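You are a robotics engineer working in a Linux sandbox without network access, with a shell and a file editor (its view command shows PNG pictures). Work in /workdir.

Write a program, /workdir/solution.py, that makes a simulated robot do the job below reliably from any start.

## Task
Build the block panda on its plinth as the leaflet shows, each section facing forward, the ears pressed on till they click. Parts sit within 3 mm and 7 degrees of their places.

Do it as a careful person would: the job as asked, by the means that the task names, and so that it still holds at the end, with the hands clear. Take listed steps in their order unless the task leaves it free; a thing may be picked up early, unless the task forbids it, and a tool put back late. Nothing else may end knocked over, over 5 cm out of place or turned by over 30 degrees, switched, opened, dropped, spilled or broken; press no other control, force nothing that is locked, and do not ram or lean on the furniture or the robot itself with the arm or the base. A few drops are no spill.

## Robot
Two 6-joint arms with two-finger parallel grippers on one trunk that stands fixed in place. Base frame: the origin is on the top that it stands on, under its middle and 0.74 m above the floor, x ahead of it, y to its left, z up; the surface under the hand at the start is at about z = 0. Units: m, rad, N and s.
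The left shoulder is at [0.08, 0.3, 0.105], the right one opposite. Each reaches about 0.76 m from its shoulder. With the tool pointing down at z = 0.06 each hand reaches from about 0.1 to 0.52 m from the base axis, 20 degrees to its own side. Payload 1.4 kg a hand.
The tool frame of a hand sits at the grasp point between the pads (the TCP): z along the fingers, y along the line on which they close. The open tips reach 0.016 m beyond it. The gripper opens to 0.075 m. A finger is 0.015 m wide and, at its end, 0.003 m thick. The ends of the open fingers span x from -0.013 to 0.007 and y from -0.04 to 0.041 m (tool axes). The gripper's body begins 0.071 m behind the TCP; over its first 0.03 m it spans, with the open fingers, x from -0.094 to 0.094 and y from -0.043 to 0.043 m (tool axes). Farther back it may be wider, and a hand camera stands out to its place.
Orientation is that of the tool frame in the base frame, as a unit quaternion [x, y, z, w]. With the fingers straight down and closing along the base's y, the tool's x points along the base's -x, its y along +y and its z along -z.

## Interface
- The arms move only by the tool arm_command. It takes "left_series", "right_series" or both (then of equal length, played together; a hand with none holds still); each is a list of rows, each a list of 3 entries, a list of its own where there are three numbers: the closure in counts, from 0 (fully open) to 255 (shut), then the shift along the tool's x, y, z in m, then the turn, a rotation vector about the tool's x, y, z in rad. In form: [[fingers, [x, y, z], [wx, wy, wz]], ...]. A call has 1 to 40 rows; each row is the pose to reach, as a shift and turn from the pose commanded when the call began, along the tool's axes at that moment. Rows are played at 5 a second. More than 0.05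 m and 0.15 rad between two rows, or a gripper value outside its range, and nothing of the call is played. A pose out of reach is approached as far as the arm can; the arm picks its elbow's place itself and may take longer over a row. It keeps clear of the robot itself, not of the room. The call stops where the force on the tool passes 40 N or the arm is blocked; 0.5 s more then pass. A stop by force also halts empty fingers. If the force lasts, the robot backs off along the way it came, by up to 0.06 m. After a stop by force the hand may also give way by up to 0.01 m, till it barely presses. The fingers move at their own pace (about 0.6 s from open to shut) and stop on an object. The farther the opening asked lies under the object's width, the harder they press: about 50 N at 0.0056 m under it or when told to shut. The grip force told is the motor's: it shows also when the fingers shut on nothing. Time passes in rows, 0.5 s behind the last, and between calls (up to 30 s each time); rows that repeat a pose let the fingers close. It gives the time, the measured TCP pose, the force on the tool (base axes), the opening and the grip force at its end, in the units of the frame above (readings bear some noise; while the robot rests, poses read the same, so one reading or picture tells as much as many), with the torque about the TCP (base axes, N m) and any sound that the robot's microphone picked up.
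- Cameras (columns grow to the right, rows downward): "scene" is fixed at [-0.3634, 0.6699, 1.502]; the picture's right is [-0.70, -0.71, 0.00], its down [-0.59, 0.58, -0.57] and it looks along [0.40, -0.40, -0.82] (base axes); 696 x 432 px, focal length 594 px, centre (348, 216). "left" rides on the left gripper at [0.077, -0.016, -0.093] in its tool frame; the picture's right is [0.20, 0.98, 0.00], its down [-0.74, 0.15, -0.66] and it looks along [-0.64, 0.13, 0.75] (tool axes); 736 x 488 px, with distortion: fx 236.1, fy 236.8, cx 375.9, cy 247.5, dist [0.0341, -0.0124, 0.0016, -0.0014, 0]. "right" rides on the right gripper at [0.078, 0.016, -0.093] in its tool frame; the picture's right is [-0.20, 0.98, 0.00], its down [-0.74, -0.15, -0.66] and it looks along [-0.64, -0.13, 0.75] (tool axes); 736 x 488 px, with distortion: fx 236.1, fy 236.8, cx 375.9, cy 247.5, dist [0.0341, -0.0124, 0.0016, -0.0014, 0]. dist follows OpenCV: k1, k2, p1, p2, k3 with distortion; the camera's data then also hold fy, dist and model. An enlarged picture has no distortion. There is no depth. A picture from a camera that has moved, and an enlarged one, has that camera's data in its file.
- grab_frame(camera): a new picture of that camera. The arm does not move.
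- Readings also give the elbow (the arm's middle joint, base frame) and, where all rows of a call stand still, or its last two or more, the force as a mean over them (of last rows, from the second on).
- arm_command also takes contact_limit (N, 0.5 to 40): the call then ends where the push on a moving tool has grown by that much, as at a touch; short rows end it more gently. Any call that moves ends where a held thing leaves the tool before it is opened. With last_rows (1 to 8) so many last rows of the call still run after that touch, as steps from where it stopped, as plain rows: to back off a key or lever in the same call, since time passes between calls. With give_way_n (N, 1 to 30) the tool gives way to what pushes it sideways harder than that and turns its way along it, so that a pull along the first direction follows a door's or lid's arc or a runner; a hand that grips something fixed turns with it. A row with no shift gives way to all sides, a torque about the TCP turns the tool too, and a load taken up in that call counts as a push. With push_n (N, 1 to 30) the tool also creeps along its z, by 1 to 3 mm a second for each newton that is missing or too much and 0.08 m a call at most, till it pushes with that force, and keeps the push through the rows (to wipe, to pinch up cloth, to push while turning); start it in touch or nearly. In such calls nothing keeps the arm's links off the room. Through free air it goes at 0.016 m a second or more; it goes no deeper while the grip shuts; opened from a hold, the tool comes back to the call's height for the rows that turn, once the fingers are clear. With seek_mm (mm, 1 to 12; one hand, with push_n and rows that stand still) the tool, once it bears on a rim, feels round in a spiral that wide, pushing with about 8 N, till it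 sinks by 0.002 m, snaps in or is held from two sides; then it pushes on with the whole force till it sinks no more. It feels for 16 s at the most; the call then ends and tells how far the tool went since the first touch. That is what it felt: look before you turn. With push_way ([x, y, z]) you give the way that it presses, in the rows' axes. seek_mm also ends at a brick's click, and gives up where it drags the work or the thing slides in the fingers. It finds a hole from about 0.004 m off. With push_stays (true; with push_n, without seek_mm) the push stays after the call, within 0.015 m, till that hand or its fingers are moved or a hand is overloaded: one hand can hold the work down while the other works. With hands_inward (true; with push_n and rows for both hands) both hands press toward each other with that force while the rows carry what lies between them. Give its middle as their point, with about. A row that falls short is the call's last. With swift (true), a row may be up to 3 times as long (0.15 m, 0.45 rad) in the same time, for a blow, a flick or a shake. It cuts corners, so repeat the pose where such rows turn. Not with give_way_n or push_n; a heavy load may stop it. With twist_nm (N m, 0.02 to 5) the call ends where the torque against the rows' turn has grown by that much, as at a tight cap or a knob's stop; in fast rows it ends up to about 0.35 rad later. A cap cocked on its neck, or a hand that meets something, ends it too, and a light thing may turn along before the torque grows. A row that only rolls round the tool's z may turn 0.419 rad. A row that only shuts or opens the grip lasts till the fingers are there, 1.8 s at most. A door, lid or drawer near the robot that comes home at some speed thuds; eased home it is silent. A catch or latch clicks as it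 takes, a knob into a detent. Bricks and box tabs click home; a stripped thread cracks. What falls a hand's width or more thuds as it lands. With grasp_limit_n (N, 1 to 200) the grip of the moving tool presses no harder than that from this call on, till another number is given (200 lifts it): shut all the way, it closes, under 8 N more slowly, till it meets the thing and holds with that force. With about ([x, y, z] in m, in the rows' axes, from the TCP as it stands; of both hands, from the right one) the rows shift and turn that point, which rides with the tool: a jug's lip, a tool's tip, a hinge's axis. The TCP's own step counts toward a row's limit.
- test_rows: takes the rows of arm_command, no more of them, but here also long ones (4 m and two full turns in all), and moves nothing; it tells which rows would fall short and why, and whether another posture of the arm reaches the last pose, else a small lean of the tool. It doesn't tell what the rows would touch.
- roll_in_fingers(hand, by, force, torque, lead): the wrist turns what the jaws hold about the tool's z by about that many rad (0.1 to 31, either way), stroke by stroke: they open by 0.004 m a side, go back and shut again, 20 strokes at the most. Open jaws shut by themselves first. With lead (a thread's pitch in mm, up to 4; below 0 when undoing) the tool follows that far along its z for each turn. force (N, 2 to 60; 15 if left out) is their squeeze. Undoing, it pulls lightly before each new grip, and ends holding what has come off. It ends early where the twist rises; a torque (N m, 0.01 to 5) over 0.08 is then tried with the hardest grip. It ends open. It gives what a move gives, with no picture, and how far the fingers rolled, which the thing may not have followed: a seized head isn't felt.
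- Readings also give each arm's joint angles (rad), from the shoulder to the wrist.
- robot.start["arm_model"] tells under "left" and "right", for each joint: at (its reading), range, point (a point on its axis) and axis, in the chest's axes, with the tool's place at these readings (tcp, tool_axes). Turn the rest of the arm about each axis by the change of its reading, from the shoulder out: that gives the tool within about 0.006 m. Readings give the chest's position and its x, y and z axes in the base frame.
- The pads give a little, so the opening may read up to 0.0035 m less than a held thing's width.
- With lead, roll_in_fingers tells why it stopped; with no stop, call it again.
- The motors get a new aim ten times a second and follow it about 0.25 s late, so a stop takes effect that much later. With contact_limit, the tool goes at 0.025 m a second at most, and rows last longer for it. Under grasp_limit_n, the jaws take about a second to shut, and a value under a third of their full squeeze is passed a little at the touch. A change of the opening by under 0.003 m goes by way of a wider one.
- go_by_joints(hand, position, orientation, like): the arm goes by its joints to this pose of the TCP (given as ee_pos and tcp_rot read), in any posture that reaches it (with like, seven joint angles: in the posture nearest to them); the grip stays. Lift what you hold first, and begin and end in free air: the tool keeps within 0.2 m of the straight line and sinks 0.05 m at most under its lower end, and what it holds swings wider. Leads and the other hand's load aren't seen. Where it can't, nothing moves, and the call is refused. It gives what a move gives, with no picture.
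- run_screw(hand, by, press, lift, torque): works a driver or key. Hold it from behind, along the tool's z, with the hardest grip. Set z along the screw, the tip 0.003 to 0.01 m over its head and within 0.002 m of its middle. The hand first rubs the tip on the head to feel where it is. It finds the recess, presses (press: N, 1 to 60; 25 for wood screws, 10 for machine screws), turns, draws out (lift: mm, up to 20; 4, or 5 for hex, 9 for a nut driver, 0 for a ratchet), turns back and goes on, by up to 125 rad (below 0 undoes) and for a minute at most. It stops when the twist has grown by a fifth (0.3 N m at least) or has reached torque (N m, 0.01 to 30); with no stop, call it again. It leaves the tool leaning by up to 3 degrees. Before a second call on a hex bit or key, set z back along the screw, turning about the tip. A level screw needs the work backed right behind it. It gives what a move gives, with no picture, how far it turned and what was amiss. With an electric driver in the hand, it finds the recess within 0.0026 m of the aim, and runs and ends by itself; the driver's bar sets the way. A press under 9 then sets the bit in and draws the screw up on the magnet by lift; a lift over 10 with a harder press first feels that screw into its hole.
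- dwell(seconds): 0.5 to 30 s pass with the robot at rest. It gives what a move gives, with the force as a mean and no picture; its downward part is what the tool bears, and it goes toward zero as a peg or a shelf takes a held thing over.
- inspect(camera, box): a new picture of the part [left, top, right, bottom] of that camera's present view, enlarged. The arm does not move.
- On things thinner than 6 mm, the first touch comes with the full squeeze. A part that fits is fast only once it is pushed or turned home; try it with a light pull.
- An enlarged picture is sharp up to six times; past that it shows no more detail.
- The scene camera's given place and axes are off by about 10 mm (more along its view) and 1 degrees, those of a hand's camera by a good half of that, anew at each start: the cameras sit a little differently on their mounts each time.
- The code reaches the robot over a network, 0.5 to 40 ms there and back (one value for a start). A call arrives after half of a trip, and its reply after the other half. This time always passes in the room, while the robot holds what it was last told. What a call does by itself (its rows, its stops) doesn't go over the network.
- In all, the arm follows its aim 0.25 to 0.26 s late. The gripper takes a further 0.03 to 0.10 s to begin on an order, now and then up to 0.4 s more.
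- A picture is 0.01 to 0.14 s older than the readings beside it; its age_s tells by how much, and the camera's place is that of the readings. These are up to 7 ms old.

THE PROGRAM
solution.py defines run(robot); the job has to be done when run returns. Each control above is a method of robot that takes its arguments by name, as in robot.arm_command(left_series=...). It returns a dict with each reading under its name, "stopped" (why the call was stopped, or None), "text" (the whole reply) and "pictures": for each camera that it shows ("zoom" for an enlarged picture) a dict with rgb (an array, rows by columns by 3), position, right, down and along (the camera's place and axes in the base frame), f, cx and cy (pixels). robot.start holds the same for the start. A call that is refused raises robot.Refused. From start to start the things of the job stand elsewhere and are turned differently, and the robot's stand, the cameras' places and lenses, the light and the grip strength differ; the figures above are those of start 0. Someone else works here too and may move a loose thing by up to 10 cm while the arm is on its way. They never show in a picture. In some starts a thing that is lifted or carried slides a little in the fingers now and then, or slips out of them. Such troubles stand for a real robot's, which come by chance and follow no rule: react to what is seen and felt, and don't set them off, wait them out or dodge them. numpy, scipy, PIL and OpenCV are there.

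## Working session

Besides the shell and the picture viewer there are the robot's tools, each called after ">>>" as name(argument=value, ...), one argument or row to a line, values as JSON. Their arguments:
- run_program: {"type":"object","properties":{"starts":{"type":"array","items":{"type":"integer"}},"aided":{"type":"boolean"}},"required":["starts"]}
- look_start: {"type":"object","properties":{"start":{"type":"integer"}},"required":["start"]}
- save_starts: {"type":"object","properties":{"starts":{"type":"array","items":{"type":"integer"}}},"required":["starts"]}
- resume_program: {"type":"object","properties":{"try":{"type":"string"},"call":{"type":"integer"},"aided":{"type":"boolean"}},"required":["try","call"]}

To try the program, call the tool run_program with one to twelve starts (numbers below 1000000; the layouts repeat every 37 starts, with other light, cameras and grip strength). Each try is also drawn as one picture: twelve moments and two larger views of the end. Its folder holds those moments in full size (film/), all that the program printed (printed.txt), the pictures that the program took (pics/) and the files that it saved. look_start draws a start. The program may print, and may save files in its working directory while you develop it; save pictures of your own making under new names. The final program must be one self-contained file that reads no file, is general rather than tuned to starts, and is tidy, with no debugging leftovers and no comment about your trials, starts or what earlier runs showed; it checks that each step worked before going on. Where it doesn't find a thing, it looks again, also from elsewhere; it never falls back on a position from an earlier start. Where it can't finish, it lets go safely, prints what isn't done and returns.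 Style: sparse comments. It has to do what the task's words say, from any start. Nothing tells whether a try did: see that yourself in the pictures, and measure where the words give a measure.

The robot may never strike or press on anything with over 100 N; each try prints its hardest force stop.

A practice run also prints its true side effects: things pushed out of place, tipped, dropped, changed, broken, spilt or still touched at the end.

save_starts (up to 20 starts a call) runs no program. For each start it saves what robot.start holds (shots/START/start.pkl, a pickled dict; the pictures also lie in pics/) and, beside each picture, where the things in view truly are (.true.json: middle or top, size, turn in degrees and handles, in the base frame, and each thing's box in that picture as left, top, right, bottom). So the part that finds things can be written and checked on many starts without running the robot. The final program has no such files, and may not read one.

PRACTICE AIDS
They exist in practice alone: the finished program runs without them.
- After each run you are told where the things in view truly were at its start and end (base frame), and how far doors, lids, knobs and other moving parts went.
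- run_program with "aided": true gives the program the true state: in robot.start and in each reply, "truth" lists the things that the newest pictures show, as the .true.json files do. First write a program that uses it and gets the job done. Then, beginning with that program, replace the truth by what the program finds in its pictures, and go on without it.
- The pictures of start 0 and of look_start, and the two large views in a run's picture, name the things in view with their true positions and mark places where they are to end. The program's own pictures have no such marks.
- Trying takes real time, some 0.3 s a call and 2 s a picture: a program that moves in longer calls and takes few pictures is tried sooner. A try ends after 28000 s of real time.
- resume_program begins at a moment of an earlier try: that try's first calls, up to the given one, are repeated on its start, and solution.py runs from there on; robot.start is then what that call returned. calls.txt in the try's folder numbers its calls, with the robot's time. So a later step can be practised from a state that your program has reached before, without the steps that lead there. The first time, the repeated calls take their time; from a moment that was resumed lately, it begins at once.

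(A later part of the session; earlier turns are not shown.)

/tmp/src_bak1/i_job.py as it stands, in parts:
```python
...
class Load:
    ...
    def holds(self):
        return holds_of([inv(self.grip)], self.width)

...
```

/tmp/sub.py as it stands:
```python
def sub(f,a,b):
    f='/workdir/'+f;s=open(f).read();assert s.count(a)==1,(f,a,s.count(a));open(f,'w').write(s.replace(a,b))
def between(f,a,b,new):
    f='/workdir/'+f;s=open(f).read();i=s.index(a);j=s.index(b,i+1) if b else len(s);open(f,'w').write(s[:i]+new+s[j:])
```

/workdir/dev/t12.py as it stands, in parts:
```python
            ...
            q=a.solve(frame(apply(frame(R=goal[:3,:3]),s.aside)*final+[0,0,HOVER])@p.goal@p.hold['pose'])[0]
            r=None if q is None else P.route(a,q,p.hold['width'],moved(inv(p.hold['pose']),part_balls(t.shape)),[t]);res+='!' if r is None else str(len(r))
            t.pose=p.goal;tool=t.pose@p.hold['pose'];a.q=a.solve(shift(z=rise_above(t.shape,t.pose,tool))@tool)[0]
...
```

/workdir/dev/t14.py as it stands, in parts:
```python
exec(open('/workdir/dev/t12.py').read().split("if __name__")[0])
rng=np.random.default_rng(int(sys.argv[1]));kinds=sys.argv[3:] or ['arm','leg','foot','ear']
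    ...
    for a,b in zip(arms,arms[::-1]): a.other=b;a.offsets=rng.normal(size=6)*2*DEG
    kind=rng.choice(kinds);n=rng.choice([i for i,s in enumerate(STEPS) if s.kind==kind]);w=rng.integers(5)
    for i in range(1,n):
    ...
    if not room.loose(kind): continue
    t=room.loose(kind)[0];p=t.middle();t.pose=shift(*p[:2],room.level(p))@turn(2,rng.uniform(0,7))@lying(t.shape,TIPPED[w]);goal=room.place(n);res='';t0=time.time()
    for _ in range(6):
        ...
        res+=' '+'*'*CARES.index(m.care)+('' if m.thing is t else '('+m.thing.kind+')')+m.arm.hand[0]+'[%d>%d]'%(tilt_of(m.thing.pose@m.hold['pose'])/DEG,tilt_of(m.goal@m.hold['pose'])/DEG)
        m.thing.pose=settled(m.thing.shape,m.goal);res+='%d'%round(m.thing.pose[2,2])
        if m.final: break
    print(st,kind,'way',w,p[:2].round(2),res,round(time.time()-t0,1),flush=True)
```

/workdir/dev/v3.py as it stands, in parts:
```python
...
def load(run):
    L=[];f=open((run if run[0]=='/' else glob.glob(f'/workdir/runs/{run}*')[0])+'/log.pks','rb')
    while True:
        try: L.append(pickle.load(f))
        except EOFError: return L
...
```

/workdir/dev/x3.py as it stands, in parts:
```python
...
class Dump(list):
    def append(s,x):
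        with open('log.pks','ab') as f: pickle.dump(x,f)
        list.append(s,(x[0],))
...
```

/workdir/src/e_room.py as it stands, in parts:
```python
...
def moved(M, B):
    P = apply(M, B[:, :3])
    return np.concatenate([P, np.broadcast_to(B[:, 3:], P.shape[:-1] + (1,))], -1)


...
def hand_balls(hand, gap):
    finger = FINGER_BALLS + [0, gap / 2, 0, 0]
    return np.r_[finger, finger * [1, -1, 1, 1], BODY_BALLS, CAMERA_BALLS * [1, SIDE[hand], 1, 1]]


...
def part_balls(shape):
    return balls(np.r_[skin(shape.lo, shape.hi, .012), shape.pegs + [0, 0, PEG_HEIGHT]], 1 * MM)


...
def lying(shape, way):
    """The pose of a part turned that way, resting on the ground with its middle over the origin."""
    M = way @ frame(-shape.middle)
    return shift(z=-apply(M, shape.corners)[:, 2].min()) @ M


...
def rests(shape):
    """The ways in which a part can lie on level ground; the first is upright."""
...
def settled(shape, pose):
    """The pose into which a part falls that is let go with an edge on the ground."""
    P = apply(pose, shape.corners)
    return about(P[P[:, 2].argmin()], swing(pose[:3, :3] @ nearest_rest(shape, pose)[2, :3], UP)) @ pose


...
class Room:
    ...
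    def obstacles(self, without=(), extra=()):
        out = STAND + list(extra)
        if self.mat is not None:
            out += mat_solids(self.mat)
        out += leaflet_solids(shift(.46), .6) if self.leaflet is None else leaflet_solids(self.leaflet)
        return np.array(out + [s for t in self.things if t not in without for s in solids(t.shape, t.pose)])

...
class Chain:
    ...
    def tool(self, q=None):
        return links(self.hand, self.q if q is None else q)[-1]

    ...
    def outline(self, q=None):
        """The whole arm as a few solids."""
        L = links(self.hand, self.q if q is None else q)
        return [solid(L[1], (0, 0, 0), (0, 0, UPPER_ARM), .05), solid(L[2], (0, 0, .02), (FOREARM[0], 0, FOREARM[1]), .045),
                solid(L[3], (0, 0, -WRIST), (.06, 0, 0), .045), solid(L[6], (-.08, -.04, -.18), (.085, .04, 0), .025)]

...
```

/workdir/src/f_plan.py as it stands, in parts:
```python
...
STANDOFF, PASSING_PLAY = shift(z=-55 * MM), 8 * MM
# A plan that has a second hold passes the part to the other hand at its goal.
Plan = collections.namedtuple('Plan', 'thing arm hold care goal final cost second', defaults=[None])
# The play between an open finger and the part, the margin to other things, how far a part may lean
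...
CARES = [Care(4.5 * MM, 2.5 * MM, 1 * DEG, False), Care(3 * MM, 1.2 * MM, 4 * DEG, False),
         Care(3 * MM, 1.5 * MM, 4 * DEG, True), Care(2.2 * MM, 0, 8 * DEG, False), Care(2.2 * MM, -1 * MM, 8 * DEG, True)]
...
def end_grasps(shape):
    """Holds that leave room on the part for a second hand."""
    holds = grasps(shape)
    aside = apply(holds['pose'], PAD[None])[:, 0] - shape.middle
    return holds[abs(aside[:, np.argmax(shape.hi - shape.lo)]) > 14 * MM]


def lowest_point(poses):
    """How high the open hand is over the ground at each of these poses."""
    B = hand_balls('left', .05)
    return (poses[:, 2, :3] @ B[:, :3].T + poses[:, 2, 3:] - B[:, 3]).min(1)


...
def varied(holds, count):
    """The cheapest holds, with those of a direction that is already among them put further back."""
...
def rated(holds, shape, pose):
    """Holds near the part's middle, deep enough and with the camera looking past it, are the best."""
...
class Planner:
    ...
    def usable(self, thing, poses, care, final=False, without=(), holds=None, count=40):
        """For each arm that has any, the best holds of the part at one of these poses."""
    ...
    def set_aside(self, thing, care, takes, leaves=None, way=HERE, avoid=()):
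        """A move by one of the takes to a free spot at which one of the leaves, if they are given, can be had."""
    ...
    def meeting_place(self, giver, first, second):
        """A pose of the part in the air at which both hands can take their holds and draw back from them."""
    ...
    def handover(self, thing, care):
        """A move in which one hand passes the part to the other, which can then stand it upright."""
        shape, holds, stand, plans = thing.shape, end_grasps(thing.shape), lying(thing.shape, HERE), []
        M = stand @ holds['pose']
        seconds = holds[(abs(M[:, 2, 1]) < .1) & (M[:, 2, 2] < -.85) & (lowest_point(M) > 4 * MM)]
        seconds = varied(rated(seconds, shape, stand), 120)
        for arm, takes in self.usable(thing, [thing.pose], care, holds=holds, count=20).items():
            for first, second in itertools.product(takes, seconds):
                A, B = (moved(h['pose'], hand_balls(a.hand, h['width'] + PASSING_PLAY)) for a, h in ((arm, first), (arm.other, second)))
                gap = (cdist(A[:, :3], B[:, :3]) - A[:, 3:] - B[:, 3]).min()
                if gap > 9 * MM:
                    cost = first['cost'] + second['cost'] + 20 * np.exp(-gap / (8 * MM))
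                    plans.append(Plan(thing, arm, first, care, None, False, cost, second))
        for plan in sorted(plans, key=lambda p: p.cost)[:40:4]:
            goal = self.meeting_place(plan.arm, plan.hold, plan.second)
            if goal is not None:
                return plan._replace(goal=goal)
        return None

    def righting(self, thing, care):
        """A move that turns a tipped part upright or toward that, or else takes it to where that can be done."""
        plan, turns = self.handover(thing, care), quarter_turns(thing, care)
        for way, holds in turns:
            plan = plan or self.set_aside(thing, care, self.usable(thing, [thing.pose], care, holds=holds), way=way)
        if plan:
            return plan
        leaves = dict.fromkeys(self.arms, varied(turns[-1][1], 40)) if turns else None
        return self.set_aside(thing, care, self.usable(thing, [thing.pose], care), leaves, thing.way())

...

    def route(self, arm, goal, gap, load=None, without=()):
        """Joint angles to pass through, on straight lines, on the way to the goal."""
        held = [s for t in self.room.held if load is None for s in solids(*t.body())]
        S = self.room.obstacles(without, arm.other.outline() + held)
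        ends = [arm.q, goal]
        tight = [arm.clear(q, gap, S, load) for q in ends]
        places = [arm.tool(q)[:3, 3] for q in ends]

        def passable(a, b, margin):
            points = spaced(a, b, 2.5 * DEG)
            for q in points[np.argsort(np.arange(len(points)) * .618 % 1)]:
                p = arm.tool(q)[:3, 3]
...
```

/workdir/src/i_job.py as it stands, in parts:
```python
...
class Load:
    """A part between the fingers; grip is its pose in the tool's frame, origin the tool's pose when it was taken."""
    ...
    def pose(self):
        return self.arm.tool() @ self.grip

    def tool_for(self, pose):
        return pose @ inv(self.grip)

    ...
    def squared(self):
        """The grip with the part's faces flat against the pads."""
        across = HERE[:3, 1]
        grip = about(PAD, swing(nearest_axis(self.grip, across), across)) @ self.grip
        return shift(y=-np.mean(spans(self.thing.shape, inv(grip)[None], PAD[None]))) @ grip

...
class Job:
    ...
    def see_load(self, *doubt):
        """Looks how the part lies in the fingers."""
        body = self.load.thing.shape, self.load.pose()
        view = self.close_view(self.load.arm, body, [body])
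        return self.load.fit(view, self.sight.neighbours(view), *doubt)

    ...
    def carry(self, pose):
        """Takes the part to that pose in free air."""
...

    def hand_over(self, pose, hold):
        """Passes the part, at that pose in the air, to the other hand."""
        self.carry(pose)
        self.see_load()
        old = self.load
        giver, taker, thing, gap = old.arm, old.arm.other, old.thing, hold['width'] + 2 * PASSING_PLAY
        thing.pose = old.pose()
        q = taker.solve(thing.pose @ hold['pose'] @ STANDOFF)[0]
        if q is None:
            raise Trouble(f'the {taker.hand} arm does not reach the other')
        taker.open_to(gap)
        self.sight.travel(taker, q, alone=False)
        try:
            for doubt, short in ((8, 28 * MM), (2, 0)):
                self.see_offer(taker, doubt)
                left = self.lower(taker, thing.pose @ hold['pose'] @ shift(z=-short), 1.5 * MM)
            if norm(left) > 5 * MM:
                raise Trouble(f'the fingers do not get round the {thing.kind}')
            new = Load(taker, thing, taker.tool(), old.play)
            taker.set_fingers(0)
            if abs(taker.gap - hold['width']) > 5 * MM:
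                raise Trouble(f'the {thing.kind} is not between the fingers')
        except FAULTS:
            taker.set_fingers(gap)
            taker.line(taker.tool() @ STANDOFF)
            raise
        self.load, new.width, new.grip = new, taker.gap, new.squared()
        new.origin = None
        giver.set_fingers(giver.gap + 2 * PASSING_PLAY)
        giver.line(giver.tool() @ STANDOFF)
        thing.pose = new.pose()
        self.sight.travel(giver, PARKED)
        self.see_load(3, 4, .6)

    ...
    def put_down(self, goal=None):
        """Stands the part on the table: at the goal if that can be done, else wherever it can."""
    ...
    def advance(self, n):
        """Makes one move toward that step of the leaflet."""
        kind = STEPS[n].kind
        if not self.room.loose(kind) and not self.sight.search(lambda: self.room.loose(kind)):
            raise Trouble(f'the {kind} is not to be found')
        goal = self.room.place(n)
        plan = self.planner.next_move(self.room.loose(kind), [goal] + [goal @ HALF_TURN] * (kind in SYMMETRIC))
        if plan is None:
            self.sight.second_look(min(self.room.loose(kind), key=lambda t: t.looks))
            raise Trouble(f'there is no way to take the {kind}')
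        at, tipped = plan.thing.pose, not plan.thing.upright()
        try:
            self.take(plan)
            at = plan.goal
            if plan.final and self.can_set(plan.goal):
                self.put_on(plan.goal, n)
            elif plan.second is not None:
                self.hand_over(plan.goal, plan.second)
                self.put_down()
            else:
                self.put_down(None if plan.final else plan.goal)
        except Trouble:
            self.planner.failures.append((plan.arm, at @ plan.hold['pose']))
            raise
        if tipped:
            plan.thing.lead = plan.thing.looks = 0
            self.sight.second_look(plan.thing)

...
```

```bash
cd /workdir; python - <<'EOF'
exec(open('/workdir/dev/sub.py').read())
sub('src/f_plan.py',"def route(self, arm, goal, gap, load=None, without=()):","def route(self, arm, goal, gap, load=None):")
sub('src/f_plan.py',"self.room.obstacles(without, arm.other.outline() + held)","self.room.obstacles(extra=arm.other.outline() + held)")
sub('src/f_plan.py',"# A plan that has a second hold passes the part to the other hand at its goal.\n","# If a plan has a sequel, the other hand takes the part over at its goal.\n")
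sub('src/f_plan.py',"goal final cost second'","goal final cost sequel'")
between('src/f_plan.py',"        shape, holds, stand, plans = thing.shape","    def righting(",'''        shape, holds, stand, pairs = thing.shape, end_grasps(thing.shape), lying(thing.shape, HERE), []
        M = stand @ holds['pose']
        seconds = holds[(abs(M[:, 2, 1]) < .1) & (M[:, 2, 2] < -.85) & (lowest_point(M) > 4 * MM)]
        seconds = varied(rated(seconds, shape, stand), 120)
        for arm, takes in self.usable(thing, [thing.pose], care, holds=holds, count=20).items():
            for first, second in itertools.product(takes, seconds):
                A, B = (moved(h['pose'], hand_balls(a.hand, h['width'] + PASSING_PLAY)) for a, h in ((arm, first), (arm.other, second)))
                gap = (cdist(A[:, :3], B[:, :3]) - A[:, 3:] - B[:, 3]).min()
                if gap > 9 * MM:
                    pairs.append((first['cost'] + second['cost'] + 20 * np.exp(-gap / (8 * MM)), arm, first, second))
        for cost, arm, first, second in sorted(pairs, key=lambda p: p[0])[:40:4]:
            goal = self.meeting_place(arm, first, second)
            sequel = goal is not None and self.set_aside(thing, CARES[0], {arm.other: np.array([second])})
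            if sequel:
                return Plan(thing, arm, first, care, goal, False, cost, sequel)
        return None

''')
sub('src/i_job.py','''    def hand_over(self, pose, hold):
        """Passes the part, at that pose in the air, to the other hand."""
        self.carry(pose)
        self.see_load()
        old = self.load
        giver, taker, thing, gap = old.arm, old.arm.other, old.thing, hold['width'] + 2 * PASSING_PLAY
        thing.pose = old.pose()
''','''    def hand_over(self, plan):
        """Passes the part in the air to the other hand."""
        self.carry(plan.goal)
        self.see_load()
        thing, giver, taker, hold = plan.thing, plan.arm, plan.sequel.arm, plan.sequel.hold
        thing.pose, gap = self.load.pose(), hold['width'] + 2 * PASSING_PLAY
''')
sub('src/i_job.py',"new = Load(taker, thing, taker.tool(), old.play)","load = Load(taker, thing, taker.tool(), plan.sequel.care.play)")
sub('src/i_job.py',"""        self.load, new.width, new.grip = new, taker.gap, new.squared()
        new.origin = None
""","""        self.load, load.width, load.grip = load, taker.gap, load.squared()
        load.origin = load.tool_for(plan.sequel.goal)
""")
sub('src/i_job.py',"thing.pose = new.pose()","thing.pose = load.pose()")
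sub('src/i_job.py',"""            elif plan.second is not None:
                self.hand_over(plan.goal, plan.second)
                self.put_down()
""","""            elif plan.sequel:
                self.hand_over(plan)
                self.put_down(plan.sequel.goal)
""")
sub('dev/t12.py',"part_balls(t.shape)),[t]);","part_balls(t.shape)));")
sub('dev/t14.py',"w=rng.integers(5)","w=rng.integers(1,len(rests(SHAPES[kind])))")
sub('dev/t14.py',"TIPPED[w]","rests(t.shape)[w]")
sub('dev/t14.py',"m.thing.pose=settled(m.thing.shape,m.goal)","res+='H%.0f'%m.cost*bool(m.sequel);m.thing.pose=settled(m.thing.shape,(m.sequel or m).goal)")
sub('dev/t14.py',"'way',w,","'up',rests(t.shape)[w][2,:3].round(1),")
EOF
python - <<'EOF'
exec(open('/workdir/dev/env.py').read())
for k,s in list(SHAPES.items())[1:]: print(k,[w[2,:3].round(2).tolist() for w in rests(s)[1:]])
EOF
timeout 500 python dev/t14.py 1 36 hip belly shoulder scarf snout eyes head | head -40
```

```text
hip [[1.0, 0.0, 0.0], [0.0, 1.0, 0.0], [0.0, 0.47, -0.88], [0.0, 0.0, -1.0], [-0.0, -0.47, -0.88], [-0.0, -1.0, 0.0], [-1.0, 0.0, 0.0]]
belly [[1.0, 0.0, 0.0], [0.71, 0.71, 0.0], [0.0, 1.0, 0.0], [0.0, 0.47, -0.88], [-0.0, -0.47, -0.88], [-0.0, -1.0, 0.0], [-0.71, 0.71, 0.0], [-1.0, 0.0, 0.0]]
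arm [[1.0, 0.0, 0.0], [0.0, 0.91, -0.41], [0.0, 0.0, -1.0], [-0.0, -1.0, 0.0], [-1.0, 0.0, 0.0]]
leg [[1.0, 0.0, 0.0], [0.71, 0.0, -0.71], [0.0, 1.0, 0.0], [-0.0, -0.21, -0.98], [-0.0, -1.0, 0.0], [-0.71, 0.0, -0.71], [-1.0, 0.0, 0.0]]
foot [[1.0, 0.0, 0.0], [0.0, 1.0, 0.0], [0.0, 0.0, -1.0], [-0.0, -1.0, 0.0], [-1.0, 0.0, 0.0]]
shoulder [[1.0, 0.0, 0.0], [0.0, 1.0, 0.0], [0.0, 0.47, -0.88], [0.0, 0.0, -1.0], [-0.0, -0.47, -0.88], [-0.0, -1.0, 0.0], [-1.0, 0.0, 0.0]]
scarf [[1.0, 0.0, 0.0], [0.2, 0.98, 0.0], [0.0, 0.34, -0.94], [-0.0, -0.47, -0.88], [-0.0, -1.0, 0.0], [-0.71, 0.71, 0.0], [-1.0, 0.0, 0.0]]
snout [[1.0, 0.0, 0.0], [0.0, 1.0, 0.0], [0.0, 0.34, -0.94], [0.0, 0.0, -1.0], [-0.0, -0.34, -0.94], [-0.0, -1.0, 0.0], [-1.0, 0.0, 0.0]]
eyes [[1.0, 0.0, 0.0], [0.0, 1.0, 0.0], [0.0, 0.71, -0.71], [-0.0, -0.26, -0.96], [-0.0, -1.0, 0.0], [-1.0, 0.0, 0.0]]
head [[1.0, 0.0, 0.0], [0.0, 1.0, 0.0], [0.0, 0.34, -0.94], [-0.0, -0.47, -0.88], [-0.0, -1.0, 0.0], [-1.0, 0.0, 0.0]]
ear [[1.0, 0.0, 0.0], [0.6, 0.0, -0.8], [0.0, 1.0, 0.0], [0.0, 0.0, -1.0], [-0.0, -1.0, 0.0], [-0.6, 0.0, -0.8], [-1.0, 0.0, 0.0]]
9 scarf up [-0.  -0.5 -0.9] [ 0.35 -0.22]  *l[36>-80]H91 r[29>29]1 2.2
15 head up [0. 1. 0.] [ 0.35 -0.38]  r[6>-53]H71 l[36>36]1 1.4
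6 head up [0. 1. 0.] [ 0.34 -0.31]  r[5>28]H71 r[42>42]1 2.1
11 belly up [-0.7  0.7  0. ] [ 0.39 -0.15]  r[9>-54]H41 l[18>18]1 1.5
16 head up [1. 0. 0.] [ 0.4  -0.01]  r[23>-42]H51 l[42>42]1 2.3
9 shoulder up [1. 0. 0.] [0.45 0.24]  l[17>-33]H41 r[29>29]1 2.8
9 belly up [-0.  -0.5 -0.9] [ 0.62 -0.37]  FAIL 10.9
13 belly up [-0. -1.  0.] [0.39 0.08]  r[36>58]H71 l[18>18]1 2.2
2 shoulder up [0. 1. 0.] [0.58 0.34]  l[36>-61]H91 r[29>29]1 1.8
6 belly up [0.7 0.7 0. ] [ 0.44 -0.17]  r[14>69]H41 l[-12>-12]1 2.1
5 eyes up [-0.  -0.3 -1. ] [ 0.47 -0.37]  r[23>-135]H61 l[48>48]1 1.2
7 shoulder up [ 0.   0.5 -0.9] [0.45 0.53]  l[18>86]H51 l[18>18]1 1.4
0 hip up [0. 1. 0.] [0.1 0.1]  r[12>34]H71 l[18>18]1 2.3
16 shoulder up [-1.  0.  0.] [0.43 0.5 ]  l[-41>48]1 0.1
1 snout up [ 0.  0. -1.] [0.47 0.05]  l[30>-55]0 l[-17>72]1 1.0
11 head up [-1.  0.  0.] [ 0.31 -0.28]  r[18>64]H41 l[36>36]1 2.0
4 eyes up [-0. -1.  0.] [ 0.44 -0.33]  r[23>23]0 r[23>23]0 r[23>23]0 r[23>23]0 r[23>23]0 r[23>23]0 6.6
14 hip up [ 0.   0.5 -0.9] [0.28 0.27]  l[12>105]H51 l[18>18]1 1.3
11 eyes up [-1.  0.  0.] [ 0.4  -0.26]  r[30>55]H31 l[29>29]1 2.3
2 scarf up [1. 0. 0.] [ 0.23 -0.29]  r[0>-41]H51 r[11>11]1 l[36>36]1 3.1
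8 snout up [-1.  0.  0.] [0.32 0.29]  l[-23>66]1 0.1
16 snout up [-1.  0.  0.] [0.33 0.56]  l[-5>55]1 l[24>24]1 0.7
5 shoulder up [-0. -1.  0.] [0.45 0.2 ]  l[6>-33]H71 r[24>24]1 1.3
2 head up [-1.  0.  0.] [ 0.33 -0.29]  r[5>-13]H51 l[42>42]1 2.2
14 shoulder up [ 0.  0. -1.] [0.45 0.3 ]  l[18>67]H61 l[29>29]1 1.3
3 head up [ 0.   0.3 -0.9] [ 0.34 -0.11]  l[5>99]H71 r[11>11]1 l[24>24]1 2.9
12 eyes up [-0.  -0.3 -1. ] [ 0.4  -0.14]  r[12>-147]H51 r[42>42]1 2.0
5 hip up [ 0.   0.5 -0.9] [0.39 0.11]  l[18>-70]H51 r[18>18]1 2.0
19 belly up [0. 1. 0.] [ 0.44 -0.27]  r[5>28]H71 r[18>18]1 1.1
6 belly up [1. 0. 0.] [ 0.44 -0.17]  r[24>49]H51 l[-12>-12]1 2.2
9 hip up [ 0.   0.5 -0.9] [0.25 0.13]  l[12>-74]H51 r[18>18]1 2.2
15 hip up [-0. -1.  0.] [0.13 0.03]  l[6>-37]H71 r[18>18]1 2.1
11 eyes up [0. 1. 0.] [ 0.4  -0.26]  r[6>-16]H61 l[29>29]1 1.3
5 snout up [-1.  0.  0.] [0.28 0.2 ]  l[-47>42]1 0.1
0 eyes up [0. 1. 0.] [ 0.44 -0.25]  r[5>28]H61 l[29>29]1 2.3
14 hip up [-0.  -0.5 -0.9] [0.28 0.27]  l[12>-74]H51 l[24>24]1 1.3
```

```bash
cd /workdir; wc -l src/*.py; ls dev | tr '\n' ' '; ls runs | tail -20; cat dev/launch.py; cat dev/env.py; cat dev/build.py
```

```text
   113 src/a_base.py
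   167 src/b_parts.py
    61 src/c_arm.py
   441 src/d_vision.py
   253 src/e_room.py
   387 src/f_plan.py
   199 src/g_arm.py
   500 src/h_sight.py
   513 src/i_job.py
  2634 total
__pycache__ build.py c1.py c2.py c3.py c4.py c5.py c6.py cam14.pkl cam15.pkl cam16.pkl cam3.pkl cam5.pkl cam6.pkl env.py f1.py f2.py fake.py gmm.py k1.py k2.py k3.py k4.py kin.py labels.py launch.py lay.py lib.py model.txt o1.txt o2.txt px.npy show.py sub.py t.sh t1.py t10.py t11.py t12.py t13.py t14.py t15.py t16.py t17.py t18.py t19.py t2.py t20.py t21.py t22.py t3.py t4.py t5.py t6.py t7.py t8.py t9.py top.py v1.py v2.py v3.py v4.py v5.py x1.py x2.py x3.py x4.py 019_start0
019_start11
020_start13
020_start5
020_start8
020_start9
021_start10
021_start14
021_start15
021_start17
021_start3
021_start6
022_start3
023_start12
023_start16
023_start4
023_start5
023_start7
023_start8
fake
LAST=15;RESUME=None;exec(open('/workdir/dev/env.py').read());exec(open('/workdir/dev/x3.py').read())
import glob,sys,pickle,os,time,json
os.environ["OPENBLAS_NUM_THREADS"]="1"
for _f in sorted(glob.glob('/workdir/src/*.py')): exec(compile(open(_f).read(),_f,'exec'),globals())
np.set_printoptions(precision=4,suppress=True,linewidth=170)
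NAMES={'weighted plinth':'plinth','hip section':'hip','belly section':'belly','panda arm':'arm','panda leg':'leg','panda foot':'foot','shoulder section':'shoulder','panda scarf':'scarf','snout section':'snout','eye section':'eyes','head top':'head','panda ear':'ear'}
def true_pose(t):
    k=NAMES[t['name']];s=SHAPES[k];M=frame(t['centre'])@turn(2,t['yaw']*DEG)
    hz=(s.lo[2]+s.hi[2]+(PEG_HEIGHT if len(s.pegs) else 0))/2
    return k,M@shift(-s.middle[0],-s.middle[1],-hz)
def pic_view(c):
    K=np.array([[c['f'],0,c['cx']],[0,c.get('fy',c['f']),c['cy']],[0,0,1]]);rgb=c['rgb']
    if 'dist' in c: rgb=cv2.undistort(rgb,K,np.array(c['dist']))
    return View(rgb,K,frame(c['position'],Rotation.from_matrix(np.c_[c['right'],c['down'],c['along']]).as_matrix()))
def overlay(view,bodies,fine=True,gam=.7,col=(255,0,255),mode='body'):
    d=Drawing(view,bodies,fine);g=d.group[d.face]
    if mode=='body': g=(d.body[d.face]+1)*64+d.colour[g]*2+(d.kind[g]==0)*(g>0)
    g=g.astype(np.uint16);e=cv2.dilate(g,np.ones((2,2)))!=cv2.erode(g,np.ones((2,2)))
    o=((view.rgb/255.)**gam*255).astype(np.uint8);o[e]=o[e]*.35+np.array(col)*.65;return o
def sheet(ims,n=4,path='/workdir/m.png',size=None):
    if size: ims=[cv2.resize(i,size,interpolation=cv2.INTER_AREA) for i in ims]
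    ims=ims+[ims[0]*0]*(-len(ims)%n)
    cv2.imwrite(path,np.vstack([np.hstack(ims[i:i+n]) for i in range(0,len(ims),n)])[...,::-1])
def label(im,s,y=18):
    im=np.ascontiguousarray(im);cv2.putText(im,s,(4,y),0,.55,(0,0,0),3);cv2.putText(im,s,(4,y),0,.55,(255,255,0),1);return im
def fmt(d): return np.r_[d[:3]/MM,d[3:]/DEG].round(2)
import glob
open('/workdir/solution.py','w').write('\n\n'.join(open(f).read() for f in sorted(glob.glob('/workdir/src/*.py'))))
```

```bash
cd /workdir; cat src/f_plan.py
```

```text
# ---------------------------------------------------------------- planning

PAD = np.array([-1, 0, 9]) * MM
HOVER = 24 * MM
HEADROOM = .12
HOLD = np.dtype([('pose', float, (4, 4)), ('width', float), ('cost', float)])
STANDOFF, PASSING_PLAY = shift(z=-55 * MM), 8 * MM
# If a plan has a sequel, the other hand takes the part over at its goal.
Plan = collections.namedtuple('Plan', 'thing arm hold care goal final cost sequel', defaults=[None])
# The play between an open finger and the part, the margin to other things, how far a part may lean
# as it is put on, and whether the pads may meet it askew.
Care = collections.namedtuple('Care', 'play margin lean askew')
CARES = [Care(4.5 * MM, 2.5 * MM, 1 * DEG, False), Care(3 * MM, 1.2 * MM, 4 * DEG, False),
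         Care(3 * MM, 1.5 * MM, 4 * DEG, True), Care(2.2 * MM, 0, 8 * DEG, False), Care(2.2 * MM, -1 * MM, 8 * DEG, True)]


def holds_of(poses, widths):
    holds = np.zeros(len(poses), HOLD)
    holds['pose'], holds['width'] = poses, widths
    return holds


def spans(shape, G, points):
    """Where lines along the closing axis, through these points of the tool, enter and leave the part."""
    way = G[:, None, :3, 1] + 1e-12
    start = apply(G, points)
    enter, leave = np.full(start.shape[:2], 1.), np.full(start.shape[:2], -1.)
    for lo, hi in shape.boxes:
        a, b = (lo - start) / way, (hi - start) / way
        a, b = np.minimum(a, b).max(2), np.maximum(a, b).min(2)
        enter, leave = np.where(a < b, np.minimum(enter, a), enter), np.where(a < b, np.maximum(leave, b), leave)
    return enter, leave


@functools.lru_cache(None)
def grasps(shape):
    """Tool poses in the part's frame at which both pads meet it, and the width between the pads."""
    def stations(k):
        inner = shape.middle[k] + np.arange(-24, 25, 8) * MM
        ends = [e for d in (3.5 * MM, 6 * MM, 12 * MM) for e in (shape.lo[k] + d, shape.hi[k] - d)]
        every = np.unique(np.round(np.r_[inner, ends], 5))
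        return every[abs(every - shape.middle[k]) < 25 * MM]

    G = np.array([frame(np.roll([0, *spot], k), np.roll(np.diag([sign, sign, 1]), k - 1, 0)) for k in range(3)
                  for spot in itertools.product(stations((k + 1) % 3), stations((k + 2) % 3)) for sign in (1, -1)])
    enter, leave = spans(shape, G, corners((-3 * MM,) * 3, (3 * MM,) * 3) * [1, 0, 1])
    lo, hi = enter.min(1), leave.max(1)
    keep = (np.ptp(enter, axis=1) < 1e-6) & (np.ptp(leave, axis=1) < 1e-6) & (lo < hi) & (hi - lo < 60 * MM)
    G[:, :3, 3] += G[:, :3, 1] * ((lo + hi) / 2)[:, None]
    spins = np.array([turn(1, a) for a in np.arange(0, 360, 6) * DEG]) @ frame(-PAD)
    return holds_of((G[keep, None] @ spins).reshape(-1, 4, 4), np.repeat(np.round(hi - lo, 5)[keep], len(spins)))


def end_grasps(shape):
    """Holds that leave room on the part for a second hand."""
    holds = grasps(shape)
    aside = apply(holds['pose'], PAD[None])[:, 0] - shape.middle
    return holds[abs(aside[:, np.argmax(shape.hi - shape.lo)]) > 14 * MM]


def lowest_point(poses):
    """How high the open hand is over the ground at each of these poses."""
    B = hand_balls('left', .05)
    return (poses[:, 2, :3] @ B[:, :3].T + poses[:, 2, 3:] - B[:, 3]).min(1)


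@functools.lru_cache(None)
def askew_grasps(shape, way):
    """Holds at which the pads meet the part, lying that way, askew, and turn it as they shut."""
    rng, pose, G = np.random.default_rng(0), lying(shape, np.reshape(way, (4, 4))), grasps(shape)['pose']
    G = rng.choice(G[(lowest_point(pose @ G) > 2 * MM) & (abs(pose @ G)[:, 2, 1] < .6)], 20000)
    way, angle = rng.uniform(0, 2 * np.pi, len(G)), rng.uniform(6, 32, len(G)) * DEG
    skew = np.tile(frame(PAD), (len(G), 1, 1))
    skew[:, :3, :3] = Rotation.from_rotvec(np.c_[np.cos(way), 0 * way, np.sin(way)] * angle[:, None]).as_matrix()
    skew[:, :3, 3] += rng.uniform(-4, 4, (len(G), 3)) * MM
    G = G @ skew @ frame(-PAD)
    enter, leave = spans(shape, G, np.array([[0, 0, 12], [-5, 0, 15], [5, 0, 15], [5, 0, 0], [-20, 0, 0]]) * MM)
    lo, hi = enter.min(1), leave.max(1)
    G[:, :3, 3] += G[:, :3, 1] * ((lo + hi) / 2)[:, None]
    holds = holds_of(G, np.ceil((hi - lo) / (2 * MM)) * 2 * MM)
    holds['cost'] = angle / (6 * DEG)
    return holds[(enter[:, 0] < lo + 7 * MM) & (leave[:, 0] > hi - 7 * MM) & (hi - lo < 66 * MM) & (lowest_point(pose @ G) > 0)]


def varied(holds, count):
    """The cheapest holds, with those of a direction that is already among them put further back."""
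    holds = holds[np.argsort(holds['cost'])]
    used, rank = collections.Counter(), []
    for cost, key in zip(holds['cost'], map(tuple, np.round(holds['pose'][:, :3, 1:3] * 3).reshape(-1, 6))):
        rank.append(cost + .7 * used[key])
        used[key] += 1
    return holds[np.argsort(rank)[:count]]


def tilt_of(M):
    """How far the tool is tilted from straight down, counted positive with the camera on the low side."""
    return np.arctan2(-M[..., 2, 0], -M[..., 2, 2])


def rise_above(shape, pose, tool):
    """The lift that takes the finger tips well over the part."""
    return apply(pose, shape.corners)[:, 2].max() - tool[2, 3] + 30 * MM


def above(tool, height):
    """The tool raised by that much, along the planes of its pads where these slant."""
    across = tool[:3, 1] * (abs(tool[2, 1]) < .6)
    way = UP - across * across[2]
    return frame(way * height / way[2]) @ tool


def rated(holds, shape, pose):
    """Holds near the part's middle, deep enough and with the camera looking past it, are the best."""
    holds = holds.copy()
    M = pose @ holds['pose']
    pad = apply(M, PAD[None])[:, 0]
    aside = pad - apply(pose, shape.middle)
    depth = apply(pose, corners(shape.lo, shape.hi))[:, 2].max() - pad[:, 2]
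    holds['cost'] += norm(aside[:, :2]) / (12 * MM) + 3 * np.exp(-depth / (5 * MM)) + (tilt_of(M) / DEG - 18) ** 2 / 600
    return holds


def quarter_turns(thing, care):
    """Ways to let go of a tipped part so that it ends on a better face, each with the holds that can turn it there."""
    shape, size, up = thing.shape, thing.shape.hi - thing.shape.lo, thing.pose[2, :3]
    faces = [UP] if up[2] > -.7 else [np.array(v, float) for v in ((1, 0, 0), (-1, 0, 0), (0, -1, 0))]
    holds, out = grasps(shape), []
    holds = holds[(abs(up @ holds['pose'][:, :3, 1].T) < .3) & (up @ holds['pose'][:, :3, 2].T < -.3)]
    for share, face in itertools.product((.3, .6), faces):
        back = unit(up - face * (up @ face))
        lean = min(share * np.arctan2(abs(size @ back), abs(size @ face)), 28 * DEG)
        way = frame(R=rot(swing(face * np.cos(lean) + back * np.sin(lean), UP)))
        fit = holds[abs(face @ holds['pose'][:, :3, 1].T) < .3]
        for pose in (lying(shape, frame(R=thing.pose[:3, :3])), lying(shape, way)):
            fit = fit[lowest_point(pose @ fit['pose']) > care.margin + 2 * MM]
        out += [(way, fit)] * (len(fit) > 0)
    return out


class Planner:
    def __init__(self, room, arms):
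        self.room, self.arms = room, arms
        self.rng, self.failures = np.random.default_rng(0), []

    def sift(self, arm, thing, pose, holds, care, final=False, without=()):
        """Those holds with which the arm can have the part at that pose, with the cost of it added."""
        M = pose @ holds['pose']
        k = (abs(M[:, 2, 1]) < .6) & (M[:, 2, 2] < -.3)
        holds, M = holds[k], M[k]
        low, high = (joints_for(arm.hand, shift(z=z) @ M) for z in (6 * MM, HOVER))
        reserve = arm.reserve(low)
        low[:, 3] = high[:, 3] = np.minimum(low[:, 3], 1)
        slack = np.minimum(arm.slack(low), arm.slack(high))
        k = (slack > 3 * DEG) & (-.7 * reserve <= care.lean * final)
        holds, M = holds[k], M[k]
        holds['cost'] += 2 * np.exp(-reserve[k] / (6 * DEG)) + 6 * np.exp(-slack[k] / (6 * DEG))
        for failed in (pose for who, pose in self.failures if who is arm):
            holds['cost'] += 5 * np.exp(-(norm(M[:, :3, 3] - failed[:3, 3]) / .025) ** 2 - 4 * ((M - failed) ** 2).sum((1, 2)))
        S = arm.surroundings(self.room, (thing, *without))
        free = np.zeros(len(M))
        for width in np.unique(holds['width']):
            B = hand_balls(arm.hand, width + 2 * care.play)
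            same = np.flatnonzero(holds['width'] == width)
            for sample in (B[::-9], B):
                if len(same):
                    free[same] = clearance(moved(M[same], sample), S, 8 * MM)
                    same = same[free[same] > care.margin]
        holds['cost'] += 6 * np.exp(-free / (2.5 * MM))
        holds, M = holds[free > care.margin], M[free > care.margin]
        if len(M):
            holds['cost'] += 4 * np.exp(-clearance(moved(M, hand_balls(arm.hand, .06)[::5]), np.array(STAND[1:]), .06) / .015)
        if final and len(M):
            eyes, middle = apply(M, CAMERA_BALLS[:1, :3] * [1, SIDE[arm.hand], 1]), apply(pose, thing.shape.middle)
            lines = middle + (eyes - middle) * np.linspace(.1, .8, 12)[:, None]
            holds['cost'] += 5 * (clearance(np.pad(lines, ((0, 0), (0, 0), (0, 1))), S) < 0)
            if thing.shape.radius > .04 and pose[2, 3] > .09 and care.lean < 8 * DEG:
                # Seen from straight above, a wide part hides the one that it goes on.
                holds = holds[norm((eyes - middle)[:, 0, :2]) > (.42 + care.lean) * norm((eyes - middle)[:, 0])]
        return holds

    def passes(self, arm, thing, pose, hold, care, without=()):
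        """Whether the open hand can go down to that hold, and up from it."""
        S, own = arm.surroundings(self.room, (thing, *without)), np.array(solids(thing.shape, pose))
        tool, gap = pose @ hold['pose'], hold['width'] + 2 * care.play
        for z in spaced(0, rise_above(thing.shape, pose, tool), 12 * MM):
            q, lean = arm.solve(above(tool, z))
            if q is None or lean > care.lean + z * 4 or arm.clear(q, gap, S) < care.margin - .3 * MM:
                return False
            if clearance(arm.body(q, gap)[0], own) < care.play / 2 - 1 * MM:
                return False
        return arm.may_reach(arm.solve(tool)[0])

    def usable(self, thing, poses, care, final=False, without=(), holds=None, count=40):
        """For each arm that has any, the best holds of the part at one of these poses."""
        if holds is None:
            holds = askew_grasps(thing.shape, tuple(thing.way().flat)) if care.askew and not final else grasps(thing.shape)
        found = collections.defaultdict(list)
        for arm, pose in itertools.product(self.arms, poses):
            ranked = varied(rated(self.sift(arm, thing, pose, holds, care, final, without), thing.shape, pose), 80)
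            found[arm] += itertools.islice((h for h in ranked if self.passes(arm, thing, pose, h, care, without)), count)
        return {arm: np.array(holds) for arm, holds in found.items() if holds}

    def direct(self, thing, goals, care):
        """The best way to one of the goals with a single grasp."""
        plans = []
        for arm in self.arms if not care.askew else ():
            takes = self.sift(arm, thing, thing.pose, grasps(thing.shape), care)
            for goal in goals:
                holds = varied(rated(self.sift(arm, thing, goal, takes, care, True), thing.shape, goal), 100)
                plans += [Plan(thing, arm, h, care, goal, True, h['cost']) for h in holds]
        return next((p for p in sorted(plans, key=lambda p: p.cost)
                     if all(self.passes(p.arm, thing, M, p.hold, care) for M in (thing.pose, p.goal))), None)

    def resting_places(self, thing, way, avoid):
        """Poses of the part, turned that way, in free spots of the table: the roomy and near ones first."""
        shape = thing.shape
        spots = [(x, y, self.room.level((x, y, 0))) for x in spaced(.08, .48, .02) for y in spaced(-.5, .6, .02)]
        turns = np.array([turn(2, a) @ lying(shape, way) for a in np.arange(0, 360, 30) * DEG])
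        poses = (np.reshape([frame(p) for p in spots if self.room.seen_free(p)], (-1, 1, 4, 4)) @ turns).reshape(-1, 4, 4)
        if not len(poses):
            return poses, np.zeros(0)
        B = moved(poses, balls(skin(shape.lo, shape.hi, .024), 0))
        B[..., 2] = 12 * MM
        S = self.room.obstacles([thing], [*avoid, *widened(STAND[1:], .035)])
        free = clearance(B, S[S[:, 11] + abs(S[:, 6:9] * S[:, 12:15]).sum(1) + S[:, 15] > 11 * MM], .04)
        cost = 2 * np.exp(-(free - .01) / .012) + norm(poses[:, :3, 3] - thing.middle()) / .25 + self.rng.random(len(free))
        order = np.argsort(cost)
        order = order[free[order] > .012]
        return poses[order], cost[order]

    def set_aside(self, thing, care, takes, leaves=None, way=HERE, avoid=()):
        """A move by one of the takes to a free spot at which one of the leaves, if they are given, can be had."""
        needs = [takes] if leaves is None else [leaves, takes]
        if not all(needs):
            return None
        poses, costs = self.resting_places(thing, way, avoid)
        for sets in needs:
            reach = np.any([arm.slack(joints_for(arm.hand, poses @ G)) > 10 * DEG
                            for arm, holds in sets.items() for G in varied(holds, 12)['pose']], 0)
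            poses, costs = poses[reach], costs[reach]

        def best_at(pose, sets):
            ranked = sorted(((h['cost'], arm, h) for arm, holds in sets.items()
                             for h in self.sift(arm, thing, pose, holds, care)), key=lambda r: r[0])
            return next((r for r in ranked[:8] if self.passes(r[1], thing, pose, r[2], care)), None)

        plans = []
        for pose, cost in zip(poses[:400], costs):
            best = list(itertools.takewhile(bool, (best_at(pose, sets) for sets in needs)))
            if len(best) == len(needs):
                plans.append(Plan(thing, *best[-1][1:], care, pose, False, cost + sum(b[0] for b in best)))
            if len(plans) == 10:
                break
        return min(plans, key=lambda p: p.cost, default=None)

    def by_table(self, thing, goals, care):
        """A move to a free spot from which one of the goals can then be reached."""
        takes = self.usable(thing, [thing.pose], care)
        return takes and self.set_aside(thing, care, takes, self.usable(thing, goals, care, True))

    def meeting_place(self, giver, first, second):
        """A pose of the part in the air at which both hands can take their holds and draw back from them."""
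        n, hands = 20000, [(giver, first['pose']), (giver.other, second['pose'])]
        poses = np.tile(HERE, (n, 1, 1))
        poses[:, :3, :3] = Rotation.random(n, random_state=self.rng).as_matrix()
        poses[:, :3, 3] = self.rng.uniform([.2, -.2, .17], [.42, .2, .32], (n, 3))
        ends = [(arm, joints_for(arm.hand, poses @ G @ back)) for arm, G in hands for back in (HERE, STANDOFF)]
        slack = np.min([arm.slack(Q) for arm, Q in ends], 0)
        over_stack = np.exp(-(norm((poses[:, :3, 3] - self.room.plinth.middle())[:, :2]) / .15) ** 2)
        cost = 4 * np.exp(-np.maximum(slack, 0) / (15 * DEG)) + 8 * poses[:, 2, 3] + over_stack
        cost += sum(np.maximum((poses @ G)[:, 2, 2], 0) for _, G in hands)
        for k in [k for k in np.argsort(cost) if slack[k] > 10 * DEG][:150]:
            postures = {arm: Q[k] for arm, Q in ends[::2]}
            S = {arm: self.room.obstacles(extra=arm.other.outline(postures[arm.other])[:3]) for arm in postures}
            if all(arm.clear(Q[k], WIDEST, S[arm]) > .025 for arm, Q in ends):
                return poses[k]
        return None

    def handover(self, thing, care):
        """A move in which one hand passes the part to the other, which can then stand it upright."""
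        shape, holds, stand, pairs = thing.shape, end_grasps(thing.shape), lying(thing.shape, HERE), []
        M = stand @ holds['pose']
        seconds = holds[(abs(M[:, 2, 1]) < .1) & (M[:, 2, 2] < -.85) & (lowest_point(M) > 4 * MM)]
        seconds = varied(rated(seconds, shape, stand), 120)
        for arm, takes in self.usable(thing, [thing.pose], care, holds=holds, count=20).items():
            for first, second in itertools.product(takes, seconds):
                A, B = (moved(h['pose'], hand_balls(a.hand, h['width'] + PASSING_PLAY)) for a, h in ((arm, first), (arm.other, second)))
                gap = (cdist(A[:, :3], B[:, :3]) - A[:, 3:] - B[:, 3]).min()
                if gap > 9 * MM:
                    pairs.append((first['cost'] + second['cost'] + 20 * np.exp(-gap / (8 * MM)), arm, first, second))
        for cost, arm, first, second in sorted(pairs, key=lambda p: p[0])[:40:4]:
            goal = self.meeting_place(arm, first, second)
            sequel = goal is not None and self.set_aside(thing, CARES[0], {arm.other: np.array([second])})
            if sequel:
                return Plan(thing, arm, first, care, goal, False, cost, sequel)
        return None

    def righting(self, thing, care):
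        """A move that turns a tipped part upright or toward that, or else takes it to where that can be done."""
        plan, turns = self.handover(thing, care), quarter_turns(thing, care)
        for way, holds in turns:
            plan = plan or self.set_aside(thing, care, self.usable(thing, [thing.pose], care, holds=holds), way=way)
        if plan:
            return plan
        leaves = dict.fromkeys(self.arms, varied(turns[-1][1], 40)) if turns else None
        return self.set_aside(thing, care, self.usable(thing, [thing.pose], care), leaves, thing.way())

    def clearing(self, thing, care, depth=2):
        """A move that takes away a neighbour which is in the way of every grasp."""
        def free(without):
            return self.usable(thing, [thing.pose], care, without=without, count=1)

        near = sorted((t for t in self.room.loose() if t is not thing), key=lambda t: norm(t.middle() - thing.middle()))[:4]
        if free([]) or not free(near):
            return None
        avoid = [solid(frame(thing.middle()), (0, 0, -.1), (0, 0, .1), .14)]
        for group in filter(free, [*itertools.combinations(near, 1), *itertools.combinations(near, 2), near]):
            for other in group:
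                plan = self.set_aside(other, care, self.usable(other, [other.pose], care), None, other.way(), avoid)
                plan = plan or depth > 1 and self.clearing(other, care, depth - 1)
                if plan:
                    return plan
        return None

    def next_move(self, parts, goals):
        """The next move toward having one of these parts at one of the goals."""
        for care in CARES:
            for way in (lambda t: self.direct(t, goals, care),
                        lambda t: self.by_table(t, goals, care) if t.upright() else self.righting(t, care),
                        lambda t: self.clearing(t, care)):
                plans = list(filter(None, map(way, parts)))
                if plans:
                    return min(plans, key=lambda p: p.cost)
        return None

    def route(self, arm, goal, gap, load=None):
        """Joint angles to pass through, on straight lines, on the way to the goal."""
        held = [s for t in self.room.held if load is None for s in solids(*t.body())]
        S = self.room.obstacles(extra=arm.other.outline() + held)
        ends = [arm.q, goal]
        tight = [arm.clear(q, gap, S, load) for q in ends]
        places = [arm.tool(q)[:3, 3] for q in ends]

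        def passable(a, b, margin):
            points = spaced(a, b, 2.5 * DEG)
            for q in points[np.argsort(np.arange(len(points)) * .618 % 1)]:
                p = arm.tool(q)[:3, 3]
                need = min([margin] + [c - 1.5 * MM + norm(p - e) * margin * 6 for c, e in zip(tight, places)])
                height = min([HEADROOM] + [e[2] + (norm((p - e)[:2]) - .02) * margin * 150 for e in places])
                if p[2] < height or arm.clear(q, gap, S, load) < need:
                    return False
            return True

        nodes = list(ends)
        for q, z in itertools.product(ends, (.025, .05, .09, .14, .2)):
            M = arm.tool(q)
            inward = unit([.06, .3 * SIDE[arm.hand], 0] - M[:3, 3] * [1, 1, 0])
            nodes += [arm.solve(frame(inward * z * k + [0, 0, z]) @ M)[0] for k in (0, .6)]
            nodes += [arm.solve(M @ shift(z=-z))[0]] * bool(held)
        nodes = [q for q in nodes if q is not None]
        for more, margin in ((0, .016), (30, .014), (0, .008), (60, .003)):
            known = {}
            for _ in range(more):
                q = ends[0] + self.rng.random() * (ends[1] - ends[0]) + self.rng.normal(size=6) * .35
                q[1:3] = self.rng.uniform([-.9, 1.5], [.3, 2.1])
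                if arm.slack(q) > 0 and arm.clear(q, gap, S, load) > .02:
                    nodes.append(q)
            Q = np.array(nodes)
            length = norm((Q[:, None] - Q) * [1, 1.5, 1.5, .7, .5, .3]) + .15
            for _ in range(400):
                for (i, j), ok in known.items():
                    if not ok:
                        length[i, j] = length[j, i] = 0
                before = dijkstra(length, indices=0, return_predecessors=True)[1]
                if before[1] < 0:
                    break
                path = [1]
                while path[0]:
                    path.insert(0, before[path[0]])
                for edge in map(tuple, map(sorted, zip(path, path[1:]))):
                    if edge not in known:
                        known[edge] = passable(*Q[list(edge)], margin)
                    if not known[edge]:
                        break
                else:
                    return Q[path[1:]]
        return None
```

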